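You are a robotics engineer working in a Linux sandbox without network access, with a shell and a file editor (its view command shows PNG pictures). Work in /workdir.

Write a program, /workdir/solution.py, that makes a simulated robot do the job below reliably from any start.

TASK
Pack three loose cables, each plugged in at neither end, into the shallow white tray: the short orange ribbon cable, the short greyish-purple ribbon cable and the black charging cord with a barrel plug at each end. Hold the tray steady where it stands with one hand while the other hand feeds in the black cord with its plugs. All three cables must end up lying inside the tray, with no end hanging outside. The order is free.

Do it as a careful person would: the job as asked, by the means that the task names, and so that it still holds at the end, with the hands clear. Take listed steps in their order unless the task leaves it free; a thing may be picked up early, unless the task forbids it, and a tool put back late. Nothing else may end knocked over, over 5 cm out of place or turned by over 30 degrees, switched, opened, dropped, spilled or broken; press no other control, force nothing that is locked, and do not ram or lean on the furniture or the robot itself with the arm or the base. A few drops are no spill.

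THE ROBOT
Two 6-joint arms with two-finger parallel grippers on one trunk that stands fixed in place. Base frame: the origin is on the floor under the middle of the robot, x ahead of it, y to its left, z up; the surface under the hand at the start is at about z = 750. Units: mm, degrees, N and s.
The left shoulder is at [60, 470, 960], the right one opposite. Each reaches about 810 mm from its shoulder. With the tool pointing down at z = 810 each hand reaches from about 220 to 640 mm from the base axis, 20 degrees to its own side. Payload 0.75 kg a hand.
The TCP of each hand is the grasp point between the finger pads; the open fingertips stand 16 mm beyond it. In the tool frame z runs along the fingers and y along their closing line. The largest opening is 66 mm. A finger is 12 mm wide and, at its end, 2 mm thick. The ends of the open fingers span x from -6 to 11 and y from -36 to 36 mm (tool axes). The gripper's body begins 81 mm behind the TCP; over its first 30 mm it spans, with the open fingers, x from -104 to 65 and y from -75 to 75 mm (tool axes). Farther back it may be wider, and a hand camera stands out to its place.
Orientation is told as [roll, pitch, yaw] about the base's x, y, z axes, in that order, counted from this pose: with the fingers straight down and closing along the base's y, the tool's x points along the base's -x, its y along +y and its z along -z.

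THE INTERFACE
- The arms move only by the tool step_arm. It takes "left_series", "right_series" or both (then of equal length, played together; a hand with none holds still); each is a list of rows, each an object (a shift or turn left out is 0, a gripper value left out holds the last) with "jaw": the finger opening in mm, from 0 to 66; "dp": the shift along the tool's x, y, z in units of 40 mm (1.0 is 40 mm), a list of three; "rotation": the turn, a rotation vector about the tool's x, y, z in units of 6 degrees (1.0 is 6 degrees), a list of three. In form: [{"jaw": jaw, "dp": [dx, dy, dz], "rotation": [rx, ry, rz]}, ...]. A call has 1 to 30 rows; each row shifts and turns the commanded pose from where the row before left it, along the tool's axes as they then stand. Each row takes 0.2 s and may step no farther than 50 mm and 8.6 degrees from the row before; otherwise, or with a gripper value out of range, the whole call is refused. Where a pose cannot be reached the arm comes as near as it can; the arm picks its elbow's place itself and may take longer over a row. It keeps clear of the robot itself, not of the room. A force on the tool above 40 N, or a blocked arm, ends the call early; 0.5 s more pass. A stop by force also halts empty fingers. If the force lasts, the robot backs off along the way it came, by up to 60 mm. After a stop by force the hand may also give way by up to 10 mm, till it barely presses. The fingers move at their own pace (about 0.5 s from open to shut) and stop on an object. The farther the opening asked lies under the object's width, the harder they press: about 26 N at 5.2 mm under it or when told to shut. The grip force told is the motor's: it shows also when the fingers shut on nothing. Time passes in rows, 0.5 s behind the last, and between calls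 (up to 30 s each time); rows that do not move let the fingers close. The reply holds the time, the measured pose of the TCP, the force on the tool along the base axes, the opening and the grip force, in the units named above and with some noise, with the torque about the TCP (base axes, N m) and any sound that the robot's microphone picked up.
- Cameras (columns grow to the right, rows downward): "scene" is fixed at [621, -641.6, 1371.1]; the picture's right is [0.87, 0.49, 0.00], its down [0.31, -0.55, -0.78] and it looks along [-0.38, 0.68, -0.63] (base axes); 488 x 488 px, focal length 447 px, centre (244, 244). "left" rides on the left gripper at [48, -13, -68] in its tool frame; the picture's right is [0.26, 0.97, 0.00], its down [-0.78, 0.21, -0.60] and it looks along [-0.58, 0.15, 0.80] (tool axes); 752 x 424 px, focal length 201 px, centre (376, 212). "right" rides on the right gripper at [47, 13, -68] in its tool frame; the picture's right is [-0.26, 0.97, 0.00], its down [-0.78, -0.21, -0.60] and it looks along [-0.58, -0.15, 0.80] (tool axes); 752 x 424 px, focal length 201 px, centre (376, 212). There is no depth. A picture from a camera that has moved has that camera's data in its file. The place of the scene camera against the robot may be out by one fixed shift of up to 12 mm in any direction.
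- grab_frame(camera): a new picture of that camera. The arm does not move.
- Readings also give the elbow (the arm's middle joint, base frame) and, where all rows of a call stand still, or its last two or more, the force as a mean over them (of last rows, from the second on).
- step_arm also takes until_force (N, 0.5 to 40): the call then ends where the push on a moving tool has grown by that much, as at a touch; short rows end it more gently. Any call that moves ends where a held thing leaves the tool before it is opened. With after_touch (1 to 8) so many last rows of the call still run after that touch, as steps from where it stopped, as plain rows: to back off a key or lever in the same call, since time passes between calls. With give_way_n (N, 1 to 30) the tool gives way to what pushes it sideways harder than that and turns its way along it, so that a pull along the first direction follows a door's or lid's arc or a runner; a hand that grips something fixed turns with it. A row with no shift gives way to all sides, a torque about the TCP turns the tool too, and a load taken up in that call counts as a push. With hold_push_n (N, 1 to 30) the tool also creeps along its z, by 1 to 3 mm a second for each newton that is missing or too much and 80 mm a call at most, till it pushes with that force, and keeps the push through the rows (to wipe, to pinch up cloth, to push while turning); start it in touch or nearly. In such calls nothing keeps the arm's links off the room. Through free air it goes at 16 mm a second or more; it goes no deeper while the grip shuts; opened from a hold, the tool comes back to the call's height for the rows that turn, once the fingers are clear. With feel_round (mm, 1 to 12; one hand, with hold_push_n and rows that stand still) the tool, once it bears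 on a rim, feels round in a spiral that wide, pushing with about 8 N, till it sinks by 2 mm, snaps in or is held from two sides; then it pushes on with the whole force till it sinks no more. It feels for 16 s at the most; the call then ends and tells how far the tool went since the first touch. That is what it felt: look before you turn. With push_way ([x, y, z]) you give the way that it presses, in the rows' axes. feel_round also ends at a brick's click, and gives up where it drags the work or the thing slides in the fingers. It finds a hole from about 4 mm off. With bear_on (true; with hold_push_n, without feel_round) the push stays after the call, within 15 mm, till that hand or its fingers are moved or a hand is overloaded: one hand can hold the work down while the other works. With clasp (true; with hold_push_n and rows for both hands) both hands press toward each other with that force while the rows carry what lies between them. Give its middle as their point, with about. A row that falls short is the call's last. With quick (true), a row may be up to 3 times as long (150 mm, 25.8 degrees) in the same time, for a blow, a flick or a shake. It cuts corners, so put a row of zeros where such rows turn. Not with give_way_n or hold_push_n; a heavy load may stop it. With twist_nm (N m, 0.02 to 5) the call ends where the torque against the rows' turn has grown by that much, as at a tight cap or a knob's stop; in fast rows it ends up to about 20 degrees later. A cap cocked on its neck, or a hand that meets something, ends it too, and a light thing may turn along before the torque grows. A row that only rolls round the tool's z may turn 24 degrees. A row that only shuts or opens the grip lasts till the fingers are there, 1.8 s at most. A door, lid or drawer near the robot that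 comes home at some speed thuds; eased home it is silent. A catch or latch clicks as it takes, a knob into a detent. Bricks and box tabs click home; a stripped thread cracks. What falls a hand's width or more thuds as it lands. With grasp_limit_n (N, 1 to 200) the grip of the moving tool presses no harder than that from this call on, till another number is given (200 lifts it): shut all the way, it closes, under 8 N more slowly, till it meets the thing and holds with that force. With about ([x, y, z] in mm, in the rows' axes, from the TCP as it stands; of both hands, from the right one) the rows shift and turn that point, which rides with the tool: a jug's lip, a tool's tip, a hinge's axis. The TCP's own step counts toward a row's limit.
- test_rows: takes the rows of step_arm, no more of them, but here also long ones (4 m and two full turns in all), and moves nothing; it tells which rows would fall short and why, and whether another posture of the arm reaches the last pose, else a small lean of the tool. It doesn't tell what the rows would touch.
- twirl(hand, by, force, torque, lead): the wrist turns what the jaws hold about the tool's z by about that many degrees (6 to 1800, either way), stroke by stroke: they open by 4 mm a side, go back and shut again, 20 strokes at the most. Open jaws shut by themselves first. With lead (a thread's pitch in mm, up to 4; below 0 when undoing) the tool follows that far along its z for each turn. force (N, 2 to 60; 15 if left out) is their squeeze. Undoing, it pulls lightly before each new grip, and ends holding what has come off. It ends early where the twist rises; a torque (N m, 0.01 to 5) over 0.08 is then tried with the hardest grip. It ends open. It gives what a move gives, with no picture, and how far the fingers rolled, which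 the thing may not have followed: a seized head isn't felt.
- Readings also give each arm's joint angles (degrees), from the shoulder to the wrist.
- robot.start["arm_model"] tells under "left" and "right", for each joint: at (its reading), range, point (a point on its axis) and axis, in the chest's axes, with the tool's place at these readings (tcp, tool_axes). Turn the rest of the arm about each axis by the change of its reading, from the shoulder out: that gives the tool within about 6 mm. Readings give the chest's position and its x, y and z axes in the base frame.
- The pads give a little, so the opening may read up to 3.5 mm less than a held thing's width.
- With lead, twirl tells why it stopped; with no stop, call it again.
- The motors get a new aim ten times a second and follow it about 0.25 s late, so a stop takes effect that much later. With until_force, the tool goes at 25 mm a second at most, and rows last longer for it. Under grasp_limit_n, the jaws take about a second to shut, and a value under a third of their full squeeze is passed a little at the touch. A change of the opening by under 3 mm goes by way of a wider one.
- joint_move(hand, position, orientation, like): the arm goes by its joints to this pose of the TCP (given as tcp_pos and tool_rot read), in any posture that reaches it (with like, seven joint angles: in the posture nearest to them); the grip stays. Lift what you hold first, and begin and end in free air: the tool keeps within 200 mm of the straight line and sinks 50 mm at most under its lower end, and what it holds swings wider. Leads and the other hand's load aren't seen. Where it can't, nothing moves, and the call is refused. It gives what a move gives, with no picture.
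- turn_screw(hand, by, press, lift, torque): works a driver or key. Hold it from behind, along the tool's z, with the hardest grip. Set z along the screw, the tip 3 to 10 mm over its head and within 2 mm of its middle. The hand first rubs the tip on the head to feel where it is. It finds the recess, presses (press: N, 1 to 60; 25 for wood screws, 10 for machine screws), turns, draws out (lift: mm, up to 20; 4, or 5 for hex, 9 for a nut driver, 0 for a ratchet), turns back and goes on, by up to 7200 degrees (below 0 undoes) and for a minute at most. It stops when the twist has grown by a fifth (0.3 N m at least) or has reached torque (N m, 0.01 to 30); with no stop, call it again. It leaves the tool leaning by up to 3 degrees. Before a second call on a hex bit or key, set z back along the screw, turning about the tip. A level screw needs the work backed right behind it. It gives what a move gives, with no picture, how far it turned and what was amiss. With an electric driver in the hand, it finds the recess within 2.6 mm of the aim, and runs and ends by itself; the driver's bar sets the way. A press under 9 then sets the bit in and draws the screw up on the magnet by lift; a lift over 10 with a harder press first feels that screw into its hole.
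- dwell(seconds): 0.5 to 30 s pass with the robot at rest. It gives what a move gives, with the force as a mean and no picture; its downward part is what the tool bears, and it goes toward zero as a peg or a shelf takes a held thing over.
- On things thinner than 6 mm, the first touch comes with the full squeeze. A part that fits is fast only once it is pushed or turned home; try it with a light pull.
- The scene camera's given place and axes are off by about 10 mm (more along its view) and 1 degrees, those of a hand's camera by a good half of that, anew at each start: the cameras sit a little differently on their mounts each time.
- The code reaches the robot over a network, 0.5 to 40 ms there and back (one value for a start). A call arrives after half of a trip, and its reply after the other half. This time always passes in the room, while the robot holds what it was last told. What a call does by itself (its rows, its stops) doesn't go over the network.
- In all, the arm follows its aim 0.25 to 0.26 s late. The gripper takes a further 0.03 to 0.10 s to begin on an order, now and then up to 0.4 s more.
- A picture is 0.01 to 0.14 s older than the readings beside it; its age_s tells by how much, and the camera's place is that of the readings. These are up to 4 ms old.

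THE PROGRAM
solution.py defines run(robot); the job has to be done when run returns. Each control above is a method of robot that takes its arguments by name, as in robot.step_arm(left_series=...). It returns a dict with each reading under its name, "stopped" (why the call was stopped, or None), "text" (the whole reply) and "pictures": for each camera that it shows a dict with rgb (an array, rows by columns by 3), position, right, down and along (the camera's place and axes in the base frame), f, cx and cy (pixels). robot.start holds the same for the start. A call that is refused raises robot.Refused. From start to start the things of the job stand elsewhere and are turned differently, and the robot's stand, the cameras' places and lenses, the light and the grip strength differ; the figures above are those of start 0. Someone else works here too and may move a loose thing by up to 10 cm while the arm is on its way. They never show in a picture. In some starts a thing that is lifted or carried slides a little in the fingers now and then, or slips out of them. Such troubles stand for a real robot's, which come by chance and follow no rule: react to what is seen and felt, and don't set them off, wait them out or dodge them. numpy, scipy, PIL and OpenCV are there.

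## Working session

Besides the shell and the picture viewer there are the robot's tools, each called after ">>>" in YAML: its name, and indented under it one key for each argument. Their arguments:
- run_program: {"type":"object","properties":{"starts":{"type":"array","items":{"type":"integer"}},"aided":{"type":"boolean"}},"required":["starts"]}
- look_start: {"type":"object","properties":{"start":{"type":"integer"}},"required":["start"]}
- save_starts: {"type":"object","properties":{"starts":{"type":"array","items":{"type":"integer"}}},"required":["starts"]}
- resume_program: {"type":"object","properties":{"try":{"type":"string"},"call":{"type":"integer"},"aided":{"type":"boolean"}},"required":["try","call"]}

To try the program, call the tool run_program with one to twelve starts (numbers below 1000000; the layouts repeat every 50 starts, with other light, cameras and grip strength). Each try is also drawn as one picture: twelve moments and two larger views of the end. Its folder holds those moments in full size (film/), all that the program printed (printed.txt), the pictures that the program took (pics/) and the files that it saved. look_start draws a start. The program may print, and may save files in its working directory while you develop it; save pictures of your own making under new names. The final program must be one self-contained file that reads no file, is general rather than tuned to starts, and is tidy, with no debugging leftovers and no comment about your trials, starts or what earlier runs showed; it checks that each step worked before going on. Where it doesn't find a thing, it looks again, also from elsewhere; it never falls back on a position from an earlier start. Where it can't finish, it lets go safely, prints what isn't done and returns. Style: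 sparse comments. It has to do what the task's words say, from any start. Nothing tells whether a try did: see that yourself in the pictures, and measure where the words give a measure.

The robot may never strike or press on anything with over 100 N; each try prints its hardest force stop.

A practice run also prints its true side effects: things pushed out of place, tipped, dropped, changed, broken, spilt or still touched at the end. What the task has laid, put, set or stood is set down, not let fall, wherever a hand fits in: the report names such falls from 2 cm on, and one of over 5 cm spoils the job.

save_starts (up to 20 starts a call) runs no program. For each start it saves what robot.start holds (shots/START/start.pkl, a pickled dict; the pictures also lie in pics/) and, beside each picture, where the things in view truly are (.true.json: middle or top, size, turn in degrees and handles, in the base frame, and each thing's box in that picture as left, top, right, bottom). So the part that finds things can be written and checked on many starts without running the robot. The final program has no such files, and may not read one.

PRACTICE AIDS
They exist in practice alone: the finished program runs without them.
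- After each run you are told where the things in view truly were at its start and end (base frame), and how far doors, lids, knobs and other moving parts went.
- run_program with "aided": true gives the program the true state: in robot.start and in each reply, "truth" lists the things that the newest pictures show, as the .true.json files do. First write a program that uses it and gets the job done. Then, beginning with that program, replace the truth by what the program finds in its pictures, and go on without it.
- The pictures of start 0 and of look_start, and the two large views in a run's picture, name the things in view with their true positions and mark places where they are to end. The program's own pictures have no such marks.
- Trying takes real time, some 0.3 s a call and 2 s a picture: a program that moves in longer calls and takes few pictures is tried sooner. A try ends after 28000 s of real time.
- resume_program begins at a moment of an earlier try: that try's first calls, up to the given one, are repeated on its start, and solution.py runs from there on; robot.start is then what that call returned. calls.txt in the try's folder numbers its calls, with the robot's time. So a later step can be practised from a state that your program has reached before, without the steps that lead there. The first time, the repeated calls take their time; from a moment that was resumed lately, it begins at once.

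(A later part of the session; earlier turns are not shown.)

```bash
cd /workdir; ls; wc -l src/*.py dev/*.py; cat src/10_head.py src/20_arm.py src/25_shape.py src/30_view.py
```

```text
cal
dev
pics
runs
shots
solution.py
src
start0
v
    74 src/10_head.py
   132 src/20_arm.py
    56 src/25_shape.py
   180 src/30_view.py
   227 src/40_rig.py
    92 src/45_look.py
   108 src/50_find.py
   137 src/55_trace.py
   153 src/58_scene.py
    70 src/60_carry.py
    51 src/65_hold.py
   394 src/70_job.py
    13 src/90_run.py
    23 dev/a2.py
    16 dev/a3.py
    53 dev/a4.py
    60 dev/a5.py
    47 dev/base.py
    12 dev/draw.py
   156 dev/dump.py
    31 dev/e1.py
    18 dev/e10.py
    23 dev/e2.py
    24 dev/e3.py
    26 dev/e4.py
    38 dev/e5.py
    69 dev/e6.py
    15 dev/e7.py
    24 dev/e8.py
    10 dev/e9.py
    29 dev/kin.py
    14 dev/sheet.py
    15 dev/t_c.py
    23 dev/t_cal.py
    10 dev/t_ev.py
    14 dev/t_hold.py
     9 dev/t_look.py
    16 dev/t_mos.py
     8 dev/t_plan.py
    16 dev/t_st.py
    23 dev/t_survey.py
    14 dev/t_tr.py
    13 dev/t_tray.py
    21 dev/t_v.py
  2557 total
"""Packs two ribbon cables and a charging cord into a tray.

All lengths are mm in the base frame. A pose is (point, axes) of a hand's fingertips.
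"""
from collections import namedtuple
from contextlib import suppress

import cv2
import numpy as np
from scipy import ndimage
from scipy.optimize import least_squares
from scipy.spatial import cKDTree
from scipy.spatial.transform import Rotation

TABLE = 750.0
TIP = 16.0
HANDS = ('left', 'right')
JOINTS = [0, 1, 3, 4, 5, 6]
DOWN = np.diag([-1.0, 1.0, -1.0])
UP = np.array([0.0, 0.0, 1.0])
STILL = {'dp': [0, 0, 0]}


class Trouble(Exception):
    """A step could not be done."""


def turn(v):
    return Rotation.from_rotvec(v).as_matrix()


def turn_of(R):
    return Rotation.from_matrix(R).as_rotvec()


def rpy(roll, pitch, yaw):
    return Rotation.from_euler('xyz', [roll, pitch, yaw], degrees=True).as_matrix() @ DOWN


def norm(v):
    return np.linalg.norm(v, axis=-1)


def unit(v):
    v = np.asarray(v, float)
    return v / (norm(v)[..., None] + 1e-9)


def wrap(degrees):
    return (degrees + 180.0) % 360.0 - 180.0


def heading(v):
    return np.degrees(np.arctan2(v[..., 1], v[..., 0]))


def way(degrees):
    a = np.radians(degrees)
    return np.stack([np.cos(a), np.sin(a), 0 * a], -1)


def at_height(p, z):
    return np.array([p[0], p[1], z], float)


def run_length(points):
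    return np.r_[0.0, np.cumsum(norm(np.diff(points, axis=0)))]


def resample(points, step):
    s = run_length(points)
    t = np.linspace(0, s[-1], max(2, int(round(s[-1] / step)) + 1))
    return np.stack([np.interp(t, s, c) for c in np.asarray(points).T], -1)


class Arm:
    """Kinematics of one arm, with its calibrated joint offsets and friction."""

    def __init__(self, start, hand):
        model = start['arm_model'][hand]
        chest = np.array(start['chest position'])
        self.hand = hand
        self.side = 1.0 if hand == 'left' else -1.0
        self.zero = np.radians(np.array(model['at'])[JOINTS])
        self.limits = np.radians(np.array(model['range'])[JOINTS])
        self.points = np.array(model['point'])[JOINTS] + chest
        self.axes = unit(np.array(model['axis'])[JOINTS])
        self.axes0 = Rotation.from_matrix(np.array(model['tool_axes']).T).as_matrix()
        self.tip0 = np.array(model['tcp']) + chest + TIP * self.axes0[:, 2]
        self.shoulder = self.points[1]
        self.upper = norm(self.points[2] - self.points[1])
        self.fore = norm(self.points[4] - self.points[2])
        self.tool = norm(self.tip0 - self.points[4])
        self.cross = np.array([np.cross(a, np.eye(3)).T for a in self.axes])
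        self.cross2 = self.cross @ self.cross
        self.offset = np.zeros(6)
        self.mount = np.zeros(6)
        self.lag = np.radians([[-0.2, -0.9, -0.4, -0.2, -0.35, -0.25], [0.2, 0.55, 0.6, 0.2, 0.25, 0.25]])
        self.run = np.zeros(6)
        self.read(start)
        self.resync()
        self.camera = self.camera_place(start['pictures'][hand])

    def forward(self, q):
        """Fingertip point, tool axes, Jacobian and joint places."""
        a = (q - self.zero)[:, None, None]
        turns = np.eye(3) + np.sin(a) * self.cross + (1 - np.cos(a)) * self.cross2
        R, t, axes, points = np.eye(3), np.zeros(3), [], []
        for Q, axis, c in zip(turns, self.axes, self.points):
            axes.append(R @ axis)
            points.append(R @ c + t)
            t, R = t + R @ (c - Q @ c), R @ Q
        p, axes, points = R @ self.tip0 + t, np.array(axes), np.array(points)
        return p, R @ self.axes0, np.vstack([np.cross(axes, p - points).T, axes.T]), points

    def inverse(self, p, R, q):
        for _ in range(40):
            now, axes, J, _ = self.forward(q)
            error = np.r_[(p - now) / 300, turn_of(R @ axes.T)]
            if norm(error) < 1e-5:
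                return q
            J = np.vstack([J[:3] / 300, J[3:]])
            step = np.linalg.solve(J.T @ J + 1e-5 * np.eye(6), J.T @ error)
            q = q + step * min(1.0, 0.4 / np.abs(step).max())
        return None

    def solve(self, p, R):
        """Elbow-up, wrist-down joint angles for many poses at once; NaN where out of reach."""
        p, R = np.broadcast_arrays(np.asarray(p, float)[..., None], R)
        d = p[..., 0] - self.tool * R[..., 2] - self.shoulder
        azimuth = np.arctan2(d[..., 1], d[..., 0])
        reach, bend = norm(d), np.arctan2(60, 300)
        with np.errstate(invalid='ignore'):
            inner = np.arccos((self.upper ** 2 + reach ** 2 - self.fore ** 2) / (2 * self.upper * reach))
            elbow = np.arccos((reach ** 2 - self.upper ** 2 - self.fore ** 2) / (2 * self.upper * self.fore))
        lean = np.arctan2(norm(d[..., :2]), d[..., 2]) - inner
        out = way(np.degrees(azimuth))
        across = np.cross(UP, out)
        fore = np.sin(lean + elbow)[..., None] * out + np.cos(lean + elbow)[..., None] * UP
        under = np.cross(across, fore)
        z = R[..., 2]
        roll = np.arctan2(-(z * across).sum(-1), (z * under).sum(-1))
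        hinge = np.cos(roll)[..., None] * across + np.sin(roll)[..., None] * under
        spin = np.arctan2((hinge * R[..., 0]).sum(-1), (hinge * R[..., 1]).sum(-1))
        pitch = np.arccos(np.clip((z * fore).sum(-1), -1, 1))
        s = -self.side
        return np.stack([s * azimuth, lean - bend, elbow + bend, -s * roll, pitch, s * spin], -1)

    def strain(self, q):
        """0 for an easy posture, rising toward the joints' limits; inf beyond them."""
        q = np.degrees(q)
        margins = np.stack([0.65 * (q[..., 2] - 36), 165 - q[..., 2], 1.3 * (69 - q[..., 1]), 122 - q[..., 4],
                            q[..., 4] - 8, 2 * (130 - np.abs(q[..., 3])), 2 * (171 - np.abs(q[..., 5]))], -1)
        margins = np.nan_to_num(margins, nan=-1.0)
        cost = np.maximum(0, 1 - margins / 22) ** 2 + 3 * np.maximum(0, 1 - margins / 9) ** 2
        return np.where(margins.min(-1) < 0, np.inf, cost.sum(-1))

    def read(self, reply):
        h = self.hand
        R = rpy(*reply[h + '_tool_rot'])
        rough = np.radians(np.array(reply[h + '_joint angles'])[JOINTS])
        self.told = (np.array(reply[h + '_tcp_pos'], float), R)
        fine = self.inverse(self.told[0] + TIP * R[:, 2], R, rough)
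        self.q = rough if fine is None or np.abs(fine - rough).max() > 0.02 else fine
        self.force = np.array(reply[h + '_force'])
        self.width = reply[h + '_gripper_width']
        self.grip = reply[h + '_grip_force']

    def camera_place(self, picture):
        axes = Rotation.from_matrix(np.array([picture[k] for k in ('right', 'down', 'along')]).T).as_matrix()
        p, R = self.forward(self.q)[:2]
        return R.T @ (np.array(picture['position']) - p), R.T @ axes

    def resync(self):
        self.command = self.told
        self.aim = self.q.copy()
        self.push, self.bias = np.zeros((2, 6))

    def pose(self):
        return self.forward(self.q + self.offset)[:2]

    def goal(self):
        return self.forward(self.aim + self.offset)[:2]

    def lags(self, q):
        """How far each joint trails when it runs down and up; the shoulder trails more the farther out it works."""
        out = self.upper * np.sin(q[1] + 0.2) + self.fore * np.sin(q[1] + q[2])
        return self.lag - np.outer([0.028, 0.01], np.eye(6)[1]) * np.clip((out - 200) / 370, 0, 1.1) ** 2

    def learn_lag(self):
        error = self.aim + self.push + self.bias - self.q - self.lags(self.aim)
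        for j in np.flatnonzero(np.abs(self.run) > 0.015):
            up = int(self.run[j] > 0)
            self.lag[up, j] = np.clip(self.lag[up, j] + 0.35 * error[up, j], *((-0.03, 0.0), (0.0, 0.02))[up])

    def rows_to(self, aim, push):
        """The rows that take the commanded pose to these joint readings, led by push."""
        self.aim, self.push = aim, push
        p, R = self.forward(aim + push + self.bias)[:2]
        p = p - TIP * R[:, 2]
        (p0, R0), self.command = self.command, (p, R)
        spin = turn_of(R0.T @ R)
        n = int(max(norm(p - p0) / 46, np.degrees(norm(spin)) / 8.2)) + 1
        return [{'dp': ((R0 @ turn(spin * i / n)).T @ (p - p0) / (40 * n)).tolist(),
                 'rotation': (np.degrees(spin) / (6 * n)).tolist()} for i in range(n)]


def box(x, y, z):
    return np.array([[a, b, c] for a in x for b in y for c in z], float)


def hand_solids(jaw, bulge=24):
    """Convex parts of a gripper as corner points, from the fingertips in tool axes."""
    solids = [box((-32, 32), (-77, 77), (-115, -87)), box((-33, 33), (-33, 33), (-235, -110)),
              box((-113, -30), (-30, 30), (-157, -100)), box((25, 66), (-24, 24), (-106, -78))]
    for s in (-1, 1):
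        y = s * jaw / 2
        solids.append(np.vstack([box((-3, 8), (y, y + s * 3), (0,)), box((-17, 19), (y, y + s * 17), (-38,)),
                                 box((-25, 26), (y, y + s * bulge), (-57, -90))]))
    return solids


def finger_edges(jaw):
    """Points on the outer edges of both fingers."""
    return np.vstack([box((-3 - 0.37 * d, 8 + 0.29 * d), np.array([-1, 1]) * (jaw / 2 + 3 + 0.37 * d), (-d,))
                      for d in range(0, 41, 5)])


def hand_balls(jaw):
    """Balls (x, y, z, radius) that cover a gripper, in the same axes."""
    balls = [(0, y, -101, 27) for y in (-58, -30, 0, 30, 58)]
    balls += [(0, 0, z, 38) for z in (-135, -175, -215)]
    balls += [(x, y, z, 27) for x, z in ((-88, -124), (-55, -134)) for y in (-8, 8)]
    balls += [(50, y, -92, 16) for y in (-10, 10)]
    for s in (-1, 1):
        y = s * jaw / 2
        balls += [(2, y + s * 2, -7, 7), (2, y + s * 5, -20, 13), (1, y + s * 9, -37, 20)]
        balls += [(x, y + s * 12, -64, 20) for x in (-10, 12)]
    return np.array(balls, float)


def balls_at(p, R, jaw):
    balls = hand_balls(jaw)
    return np.asarray(p)[..., None, :] + balls[:, :3] @ np.swapaxes(R, -1, -2), balls[:, 3]


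def forearm_balls(arm, q):
    points = arm.forward(q)[3]
    t = np.linspace(0, 1, 8)[:, None]
    return points[2] * (1 - t) + points[4] * t, np.full(8, 36.0)


def slab_gap(centres, radii):
    """Distance to the plate that the arms stand on."""
    d = np.stack([centres[..., 0] - 177, centres[..., 2] - 835], -1)
    return (norm(np.maximum(d, 0)) - radii).min(-1)


def gap_between(a, b):
    squares = (a[0] ** 2).sum(-1)[..., None] + (b[0] ** 2).sum(-1) - 2 * a[0] @ b[0].T
    return (np.sqrt(squares.clip(0)) - a[1][:, None] - b[1]).min((-1, -2))


class Grid:
    """A top-down raster; columns run along x and rows along y."""

    def __init__(self, low, high, step):
        self.low, self.step = np.array(low[:2], float), step
        self.size = tuple(int(n) for n in np.ceil((np.array(high[:2]) - self.low) / step))

    def world(self, cells):
        return self.low + np.asarray(cells) * self.step

    def cells(self, points):
        return (np.asarray(points)[..., :2] - self.low) / self.step

    def points(self, z):
        rows, columns = np.mgrid[:self.size[1], :self.size[0]]
        return np.dstack([self.world(np.dstack([columns, rows])), np.full(rows.shape, z)])

    def where(self, mask):
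        return self.world(np.argwhere(mask)[:, ::-1])


class View:
    """A hand camera's picture, with its calibrated place and the pixels that the arms leave free."""

    def __init__(self, picture, arm, other):
        self.rgb = np.asarray(picture['rgb'], np.float32)
        f = picture['f']
        self.K = np.array([[f, 0, picture['cx'] - 0.5], [0, f, picture['cy'] - 0.5], [0, 0, 1]])
        self.arm, self.other = arm, other
        self.q, self.jaw, self.other_q, self.other_jaw = arm.q, arm.width, other.q, other.width
        self.on_tool = arm.camera_place(picture)
        self.place(arm.offset, arm.mount)
        self.mask_arms()

    def place(self, offset, mount):
        p, R = self.arm.forward(self.q + offset)[:2]
        self.tool = (p, R)
        self.eye = p + R @ (self.on_tool[0] + mount[:3])
        self.axes = R @ turn(mount[3:]) @ self.on_tool[1]

    def mask_arms(self):
        p, R = self.tool
        solids = [p + s @ R.T for s in hand_solids(self.jaw, 30)[-2:]]
        p, R, _, joints = self.other.forward(self.other_q + self.other.offset)
        solids += [p + s @ R.T for s in hand_solids(self.other_jaw)]
        cube = box(*[(-34, 34)] * 3)
        solids += [np.vstack([joints[i] + cube, joints[j] + cube]) for i, j in ((1, 2), (2, 4))]
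        solids.append(box((-100, 178), (-700, 700), (768, 835)))
        hidden = np.zeros(self.rgb.shape[:2], np.uint8)
        for solid in solids:
            c = (solid - self.eye) @ self.axes
            front, back = c[c[:, 2] > 4], c[c[:, 2] <= 4]
            if len(front) == 0:
                continue
            cuts = [a + (b - a) * (a[2] - 4) / (a[2] - b[2]) for a in front for b in back]
            c = np.vstack([front] + cuts) @ self.K.T
            cv2.fillConvexPoly(hidden, cv2.convexHull((c[:, :2] / c[:, 2:]).astype(np.int32)), 1)
        self.free = cv2.dilate(hidden, disc(4)) == 0

    def project(self, points):
        c = (points - self.eye) @ self.axes @ self.K.T
        return np.where(c[..., 2:] > 10, c[..., :2] / np.maximum(c[..., 2:], 10), -99.0)

    def hit(self, pixels, z):
        rays = np.c_[pixels, np.ones(len(pixels))] @ np.linalg.inv(self.K).T @ self.axes.T
        return self.eye + rays * (z - self.eye[2]) / rays[:, 2:]

    def nearness(self):
        """For each pixel, one over the table's distance along the camera's axis."""
        rows, columns = np.indices(self.rgb.shape[:2], np.float32)
        a, b, c = self.axes[2] @ np.linalg.inv(self.K) / (TABLE - self.eye[2])
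        return (a * columns + b * rows + c).astype(np.float32)

    def sample(self, image, points):
        """The image's values at these points, NaN where they aren't seen."""
        uv = self.project(points)
        return ndimage.map_coordinates(image, [uv[..., 1], uv[..., 0]], order=1, cval=np.nan)

    def flatten(self, image, grid, z, outside=np.nan):
        plane = np.c_[np.eye(3)[:, :2] * grid.step, at_height(grid.low, z) - self.eye]
        H = self.K @ self.axes.T @ plane
        flat = cv2.warpPerspective(image, H, grid.size, flags=cv2.INTER_LINEAR | cv2.WARP_INVERSE_MAP,
                                   borderValue=(outside,) * 3)
        depth = H[2, 0] * np.arange(grid.size[0]) + H[2, 1] * np.arange(grid.size[1])[:, None] + H[2, 2]
        flat[depth < 10] = outside
        return flat

    def masked(self, image):
        return np.where(self.free, image, np.nan).astype(np.float32)


def disc(radius):
    return cv2.getStructuringElement(cv2.MORPH_ELLIPSE, (2 * radius + 1, 2 * radius + 1))


def blur(image, mask, sigma):
    mask = mask.astype(np.float32)
    return (cv2.GaussianBlur(np.nan_to_num(image) * mask, (0, 0), sigma)
            / (cv2.GaussianBlur(mask, (0, 0), sigma) + 1e-4))


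def grain_features(view):
    """Upright SIFT features of the table top: places, pixels and descriptors."""
    grid = Grid((170, view.eye[1] - 380), (680, view.eye[1] + 380), 1.0)
    top = view.rgb.max(2)
    coloured = ((top - view.rgb.min(2) > 0.2 * top) & (top > 45)).astype(np.uint8)
    grey = np.where(cv2.erode(coloured, disc(2)) > 0, np.log(view.rgb.mean(2) + 5), np.nan)
    grey = view.flatten(view.masked(grey), grid, TABLE)
    seen = np.isfinite(grey) & (norm(grid.points(TABLE) - view.eye) < 460)
    detail = blur(grey, seen, 1.2) - blur(grey, seen, 8)
    detail = detail / np.sqrt(blur(detail ** 2, seen, 14) + 0.004 ** 2) * seen
    image = np.clip(128 + 40 * detail, 0, 255).astype(np.uint8)
    sift = cv2.SIFT_create(nfeatures=2500, contrastThreshold=0.02)
    keys = {k.pt: k for k in sift.detect(image, cv2.erode(seen.astype(np.uint8), disc(5)))}
    if len(keys) < 20:
        return None
    for key in keys.values():
        key.angle = 0
    keys, descriptors = sift.compute(image, list(keys.values()))
    places = grid.world([k.pt for k in keys])
    pixels = view.project(np.c_[places, np.full(len(places), TABLE)])
    return places.astype(np.float32), pixels, unit(descriptors).astype(np.float32)


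def match_features(a, b):
    if a is None or b is None:
        return None
    likeness = a[2] @ b[2].T
    for k in (0, 1):
        likeness[np.abs(a[0][:, None, k] - b[0][None, :, k]) > 80] = 0
    rows = np.arange(len(likeness))
    best = likeness.argmax(1)
    first = likeness[rows, best].copy()
    likeness[rows, best] = 0
    rows = rows[1 - first < 0.55 * (1 - likeness.max(1))]
    if len(rows) < 14:
        return None
    agree = cv2.findHomography(a[0][rows], b[0][best[rows]], cv2.RANSAC, 2.0)[1]
    rows = rows[agree[:, 0] > 0]
    if len(rows) < 14:
        return None
    rows = rows[np.linspace(0, len(rows) - 1, min(len(rows), 60)).astype(int)]
    return a[1][rows], b[1][best[rows]]


def calibrate(views, arms):
    """Fits joint offsets and camera mounts so that all views agree on the table; returns the misfit."""
    for view in views:
        if not hasattr(view, 'features'):
            view.features = grain_features(view)
    pairs = [(a, b, match_features(a.features, b.features)) for i, a in enumerate(views) for b in views[:i]]
    pairs = [p for p in pairs if p[2] is not None]
    if any(sum(arm in (a.arm, b.arm) for a, b, _ in pairs) < 12 for arm in arms):
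        return np.inf
    spread = np.tile(np.r_[np.radians([0.8, 0.4, 0.4, 3, 1.5, 2.5]), 5, 5, 5, np.radians([0.5] * 3)], 2)

    def misfit(x):
        x = (x * spread).reshape(2, 2, 6)
        for view in views:
            view.place(*x[arms.index(view.arm)])
        errors = []
        for a, b, (u, v) in pairs:
            p, q = a.hit(u, TABLE), b.hit(v, TABLE)
            errors.append((p - q)[:, :2] * (500 / (norm(p - a.eye) + norm(q - b.eye)))[:, None])
        return np.vstack(errors).ravel()

    x = np.zeros(24)
    for _ in range(8):
        r = misfit(x)
        J = np.array([(misfit(x + 1e-3 * e) - r) / 1e-3 for e in np.eye(24)]).T
        w = 0.1 / (1 + (r / max(0.7, 2 * np.median(np.abs(r)))) ** 2)
        x = x - np.linalg.solve(J.T @ (J * w[:, None]) + np.eye(24), J.T @ (r * w) + x)
    error = np.median(norm(misfit(x).reshape(-1, 2)))
    for arm, (offset, mount) in zip(arms, (x * spread).reshape(2, 2, 6)):
        arm.offset, arm.mount = offset, mount
    for view in views:
        view.mask_arms()
    return error
```

```bash
cd /workdir; cat src/40_rig.py src/45_look.py
```

```text
def leaning(lean, yaw):
    """Tool axes for a yaw, with the hand's body leaning toward lean (degrees along x and y)."""
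    lean, yaw = np.asarray(lean, float), np.asarray(yaw, float)
    tilt = np.radians(np.stack([-lean[..., 1], lean[..., 0], 0 * lean[..., 0]], -1))
    spin = np.radians(yaw)[..., None] * UP
    return (turn(tilt.reshape(-1, 3)).reshape(tilt.shape + (3,))
            @ turn(spin.reshape(-1, 3)).reshape(spin.shape + (3,)) @ DOWN)


LEANS = np.array([(x, y) for x in range(-49, 50, 7) for y in range(-49, 50, 7) if np.hypot(x, y) < 52], float)


class Rig:
    """Both arms: planning clear postures, moving and looking."""

    def __init__(self, robot):
        self.robot = robot
        self.arms = [Arm(robot.start, hand) for hand in HANDS]
        self.left, self.right = self.arms
        self.random = np.random.default_rng(0)

    def other(self, arm):
        return self.right if arm is self.left else self.left

    def snap(self, arm):
        picture = self.robot.grab_frame(camera=arm.hand)['pictures'][arm.hand]
        return View(picture, arm, self.other(arm))

    def send(self, rows, **options):
        """Plays rows {arm: [...]} in as few calls as may be."""
        count = max(len(r) for r in rows.values())
        rows = {arm: r + [STILL] * (count - len(r)) for arm, r in rows.items()}
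        for i in range(0, count, 30):
            reply = self.robot.step_arm(**{arm.hand + '_series': r[i:i + 30] for arm, r in rows.items()}, **options)
            for arm in self.arms:
                arm.read(reply)
            if reply['stopped']:
                for arm in rows:
                    arm.resync()
                raise Trouble(reply['stopped'])

    def rows_along(self, arm, path, speed):
        """Eased rows through joint postures, leading each joint by its friction."""
        path = np.vstack([arm.aim + arm.offset, path])
        cost = [0.0]
        for a, b in zip(path[:-1], path[1:]):
            poses = [arm.forward(a + t * (b - a))[:2] for t in np.linspace(0, 1, 4)]
            cost.append(1e-6 + sum(max(norm(p - o) / speed, np.degrees(norm(turn_of(O.T @ R))) / min(6.0, speed / 2.5))
                                   for (o, O), (p, R) in zip(poses[:-1], poses[1:])))
        cost = np.cumsum(cost)
        n = int(np.ceil(cost[-1])) + 2
        weights = np.minimum(np.arange(1, n + 1), np.arange(n, 0, -1)).clip(max=3)
        while cost[-1] * weights.max() / weights.sum() > 1.02:
            n += 1
            weights = np.minimum(np.arange(1, n + 1), np.arange(n, 0, -1)).clip(max=3)
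        times = cost[-1] * np.cumsum(weights) / weights.sum()
        rows, arm.run = [], np.zeros(6)
        for q in np.stack([np.interp(times, cost, c) for c in path.T], -1) - arm.offset:
            step = q - arm.aim
            arm.run = np.where(step * arm.run >= 0, arm.run + step, step)
            low, high = arm.lags(q)
            push = np.where(np.abs(arm.run) > 0.01, np.where(step > 0, high, low),
                            np.clip(arm.push + 4 * step, low, high))
            rows += arm.rows_to(q, push)
        return rows

    def play(self, paths, speed=28.0, jaw=None, wait=0, free=True):
        rows = {arm: self.rows_along(arm, path, speed) + [STILL] * wait for arm, path in paths.items()}
        if jaw is not None:
            for r in rows.values():
                r[0]['jaw'] = float(jaw)
        self.send(rows)
        for arm in paths if free else ():
            arm.learn_lag()

    def settle(self, arm, within=2.2):
        """Nudges the joints that keep the fingertips from where they were sent."""
        for _ in range(3):
            if norm(arm.pose()[0] - arm.goal()[0]) < within:
                break
            error = arm.aim - arm.q
            off = norm(arm.forward(arm.q)[2][:3].T) * np.abs(error) > 1.2
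            low, high = arm.lags(arm.aim)
            arm.bias = np.clip(arm.bias + 0.8 * error * off, -0.05, 0.05)
            push = np.where(off, 0.6 * np.where(error > 0, high, low) + 0.4 * arm.push, arm.push)
            self.send({arm: arm.rows_to(arm.aim, push) + [STILL]})
        if norm(arm.pose()[0] - arm.goal()[0]) > 9:
            raise Trouble('the %s hand does not get to its place' % arm.hand)

    def jaws(self, arm, width, wait=2, **options):
        self.send({arm: [{'jaw': float(width)}] + [STILL] * wait}, **options)

    def joints(self, arm, p, R):
        q = arm.solve(p, R)
        q = None if np.isnan(q).any() else arm.inverse(p, R, q)
        if q is None:
            raise Trouble('a pose is out of reach')
        return q

    def line(self, arm, p, R=None):
        """Postures along the straight line from the present aim."""
        p0, R0 = arm.goal()
        spin = np.zeros(3) if R is None else turn_of(R0.T @ R)
        q, path = arm.aim + arm.offset, []
        for t in np.linspace(0, 1, int(norm(p - p0) / 12) + 2)[1:]:
            q = arm.inverse(p0 + t * (p - p0), R0 @ turn(t * spin), q)
            if q is None:
                raise Trouble('a line leaves the reach')
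            path.append(q)
        return path

    def slide(self, arm, p, R=None, speed=12.0, **options):
        self.play({arm: self.line(arm, p, R)}, speed, **options)

    def obstacle(self, arm, q=None):
        """The balls of the other arm."""
        other = self.other(arm)
        q = other.q + other.offset if q is None else q
        hand, forearm = balls_at(*other.forward(q)[:2], other.width), forearm_balls(other, q)
        return np.vstack([hand[0], forearm[0]]), np.r_[hand[1], forearm[1]]

    def awkwardness(self, arm, p, R, jaw, obstacle=None):
        """Cost of poses by joint limits and nearness to the plate, the table and the other arm."""
        q = arm.solve(p, R)
        centres, radii = balls_at(p, R, jaw)
        body = radii > 14
        gap = np.minimum(slab_gap(centres, radii) - 6, (centres[..., body, 2] - radii[body]).min(-1) - TABLE + 6)
        others, sizes = self.obstacle(arm) if obstacle is None else obstacle
        near = cKDTree(centres.reshape(-1, 3)[::3]).query(others, distance_upper_bound=170)[0] < 170
        if near.any():
            gap = np.minimum(gap, gap_between((centres, radii), (others[near], sizes[near])) - 8)
        return q, arm.strain(q) + np.where(gap < 0, np.inf, 2 * np.maximum(0, 1 - gap / 22) ** 2)

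    def plan(self, arm, points, yaws, jaw, tray, ends=(1.0, 0.5)):
        """The easiest postures through fingertip points and yaws, leaning as needed: cost and leans."""
        points, yaws = np.asarray(points, float), np.asarray(yaws, float)
        obstacle = self.obstacle(arm)
        change = norm(LEANS[:, None] - LEANS)
        change = np.where(change < 15, (change / 20) ** 2, np.inf)
        total, back, before = None, [], None
        for i, (p, yaw) in enumerate(zip(points, yaws)):
            R = leaning(LEANS, np.full(len(LEANS), yaw))
            q, cost = self.awkwardness(arm, p, R, jaw, obstacle)
            gap = tray.finger_gap(p, R, jaw if i in (0, len(points) - 1) else 5)
            cost = cost + np.where(gap < 0.5, np.inf, 2 * np.maximum(0, 1 - gap / 6) ** 2)
            weight = ends[0] if i == 0 else ends[1] if i == len(points) - 1 else 0.15
            across = np.abs(LEANS @ way(yaw + 90)[:2])
            cost = cost + weight * ((norm(LEANS) / 35) ** 2 + (across / 18) ** 2)
            if i == 0:
                total = cost
            else:
                jump = np.nan_to_num(np.abs(q[:, None] - before).max(-1), nan=9.0) > 1.2
                steps = total[None] + np.where(jump, np.inf, change)
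                back.append(steps.argmin(1))
                total = steps.min(1) + cost
            before = q
            if np.isinf(total.min()):
                return np.inf, None
        picks = [total.argmin()]
        for b in back[::-1]:
            picks.append(b[picks[-1]])
        return total.min(), LEANS[picks[::-1]]

    def is_clear(self, arm, path, floor):
        obstacle, start = self.obstacle(arm), arm.aim + arm.offset
        for a, b in zip([start] + path[:-1], path):
            for t in np.linspace(0, 1, int(np.abs(b - a).max() / 0.06) + 2)[1:]:
                q = a + t * (b - a)
                p, R = arm.forward(q)[:2]
                hand = balls_at(p, R, arm.width)
                if (p[2] < floor or slab_gap(*hand) < 3 or gap_between(hand, obstacle) < 4
                        or gap_between(forearm_balls(arm, q), obstacle) < 4):
                    return False
        return True

    def way_to(self, arm, q):
        """Postures through free air to q, by a detour if the direct way isn't clear; None if there is none."""
        start = arm.aim + arm.offset
        (p0, R0), (p1, R1) = arm.goal(), arm.forward(q)[:2]
        floor = min(p0[2], p1[2], TABLE + 60) - 4
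        aside = np.array([0, arm.side, 0])
        middle = np.array([330, 0, 0])
        for shift in (None, 50 * UP, 40 * UP + 70 * aside, 90 * UP + 140 * aside, 130 * UP + 220 * aside):
            path = [q]
            if shift is not None:
                vias = [arm.inverse(p + shift + (middle - p) * [norm(shift) / 400, 0, 0], R, s)
                        for p, R, s in ((p0, R0, start), (p1, R1, q))]
                path = [v for v in vias if v is not None and np.isfinite(arm.strain(v))] + path
            if self.is_clear(arm, path, floor):
                return path
        return None

    def travel(self, arm, q, jaw=None, speed=32.0, wait=0):
        path = self.way_to(arm, q)
        if path is None:
            raise Trouble('no clear way for the %s hand' % arm.hand)
        arm.bias = np.zeros(6)
        self.play({arm: path}, speed, jaw, wait)

    def park(self, arm):
        q = self.joints(arm, np.array([340, arm.side * 330 + 50, 930.0]), rpy(0, 0, -arm.side * 20))
        if np.abs(q - arm.aim - arm.offset).max() > 0.02:
            self.travel(arm, q)

    def sink(self, arm, z):
        """Lowers the fingertips to z, or till they touch."""
        for _ in range(14):
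            now, goal = arm.pose()[0], arm.goal()[0]
            if now[2] < z + 0.7 or arm.force[2] > 13 or goal[2] < now[2] - 4.5:
                break
            self.slide(arm, goal - UP * min(now[2] - z + 0.3, 3.0), speed=4, free=False)

    def let_go(self, arm, opening=9.0):
        """Opens the hand a little and draws it up clear."""
        for attempt in range(3):
            try:
                if opening and arm.width < 11:
                    self.jaws(arm, arm.width + opening, wait=1)
                p, R = arm.goal()
                back = unit(UP - R[:, 2])
                self.slide(arm, p + 16 * unit(back + UP), speed=7)
                self.slide(arm, p + back * max(24, (TABLE + 68 - p[2]) / back[2]), speed=16)
                return
            except Trouble:
                if attempt == 2:
                    raise


SURVEY = np.array([(380, 330, 960, 0, 0, 0), (330, 290, 835, 12, -12, -25), (300, 320, 950, 0, 0, -125),
                   (430, 250, 900, -15, 0, 20), (420, 110, 970, -18, 12, 55), (300, 110, 830, 0, 0, 30),
                   (290, 80, 930, 0, 10, -95), (400, 140, 845, 0, 0, -55)], float)


def survey(rig):
    """Looks at the table from many postures with both hands and calibrates the arms on it."""
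    views = []
    for attempt in range(3):
        for i in range(len(SURVEY)):
            goals = {}
            for arm, pose in zip(rig.arms, (SURVEY[i], SURVEY[i - 4])):
                x, y, z, lean_x, lean_y, yaw = pose + attempt * np.array([-12, 10, 12, 0, 0, 12])
                s = arm.side
                goals[arm] = rig.joints(arm, np.array([x, s * y + 30, z]), leaning((lean_x, s * lean_y), s * yaw))
            if not views:
                for arm, q in goals.items():
                    rig.travel(arm, q, jaw=0)
            else:
                rig.play({arm: [q] for arm, q in goals.items()}, 36.0, wait=1)
            views += [rig.snap(arm) for arm in rig.arms]
        if calibrate(views[-24:], rig.arms) < 1.3:
            for view in views:
                view.place(view.arm.offset, view.arm.mount)
            return views
    raise Trouble('the hand cameras could not be calibrated')


def in_sight(eyes, points, centres, radii):
    """Whether the lines from eyes to points pass all balls."""
    rays = points - eyes[:, None]
    to = np.broadcast_to(centres - eyes[:, None], (len(eyes),) + centres.shape[-2:])
    along = np.clip(unit(rays) @ np.swapaxes(to, 1, 2), 0, norm(rays)[..., None])
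    return ((to ** 2).sum(-1)[:, None] - along ** 2 > radii ** 2).all(-1)


def outlooks(rig, arm, target, points, distances):
    """Postures that aim the camera at the target: joints, cost, eyes and which points each one sees."""
    place, axes = arm.camera
    ray = unit(axes @ [0, -0.6, 1])
    level = Rotation.align_vectors([-UP], [ray])[0].as_matrix()
    slopes = [(0, 0)] + [t * way(a + t)[:2] for t, n in ((13, 6), (25, 12), (37, 12)) for a in np.arange(n) * 360 / n]
    rolls = np.arange(0, 360, 20) + rig.random.uniform(0, 20)
    R = (leaning(np.repeat(slopes, len(rolls), 0), np.tile(rolls, len(slopes))) @ DOWN) @ level
    eyes = np.vstack([target - d * R @ ray for d in distances])
    R = np.vstack([R] * len(distances))
    p = eyes - R @ place
    obstacle = rig.obstacle(arm)
    q, cost = rig.awkwardness(arm, p, R, 0, (obstacle[0], obstacle[1] + 6))
    good = np.isfinite(cost) & (p[:, 2] > TABLE + 55)
    q, cost, eyes, p, R = q[good], cost[good], eyes[good], p[good], R[good]
    c = (points - eyes[:, None]) @ (R @ axes)
    seen = (np.abs(c[..., 0]) < 1.5 * c[..., 2]) & (np.abs(c[..., 1]) < 1.02 * c[..., 2])
    fingers, radii = balls_at(p, R, 0)
    seen &= in_sight(eyes, points, fingers[:, -10:], 0.85 * radii[-10:]) & in_sight(eyes, points, *obstacle)
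    return q, cost, eyes, seen


def ring(centre, radius):
    spokes = np.vstack([way(np.arange(0, 360, 30)), 0.5 * way(np.arange(0, 360, 60))])
    return at_height(centre, TABLE + 8) + radius * spokes


def watch(rig, arm, points):
    """Pictures of these points from eyes that are spread so as to tell heights."""
    middle = at_height((points.min(0) + points.max(0)) / 2, TABLE + 10)
    farthest = at_height(points[norm(points - middle).argmax()], TABLE + 10) - middle
    count = int(np.clip(norm(farthest) / 75 + 2.9, 3, 6))
    targets = [middle] if count < 5 else [middle, middle + 0.55 * farthest, middle - 0.55 * farthest]
    q, cost, eyes, seen = map(np.concatenate, zip(*[outlooks(rig, arm, t, points, (195, 250)) for t in targets]))
    rays = eyes[:, None] - points
    slope = (rays[..., :2] / rays[..., 2:]) @ way(np.arange(0, 180, 45))[:, :2].T
    weight = (seen * (235 * rays[..., 2] / norm(rays) ** 2).clip(max=1) ** 3)[..., None]
    terms = np.stack([weight + 0 * slope, weight * slope, weight * slope ** 2])
    known = np.zeros_like(terms[:, 0]) + np.array([0.1, 0, 0.01])[:, None, None]
    views = []
    for _ in range(count + 8):
        if len(views) == count or not np.isfinite(cost).any():
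            break
        a, b, c = known[:, None] + terms
        worth = np.log(a * (a * c - b * b)).mean((1, 2))
        i = np.argmax(worth - 0.3 * cost - 0.12 * np.abs(q - arm.aim).max(1))
        cost[i] = np.inf
        if rig.way_to(arm, q[i]) is not None:
            rig.travel(arm, q[i], jaw=0, speed=36.0, wait=1)
            views.append(rig.snap(arm))
            known += terms[:, i]
    if not views:
        raise Trouble('the %s hand finds no place to look from' % arm.hand)
    return views
```

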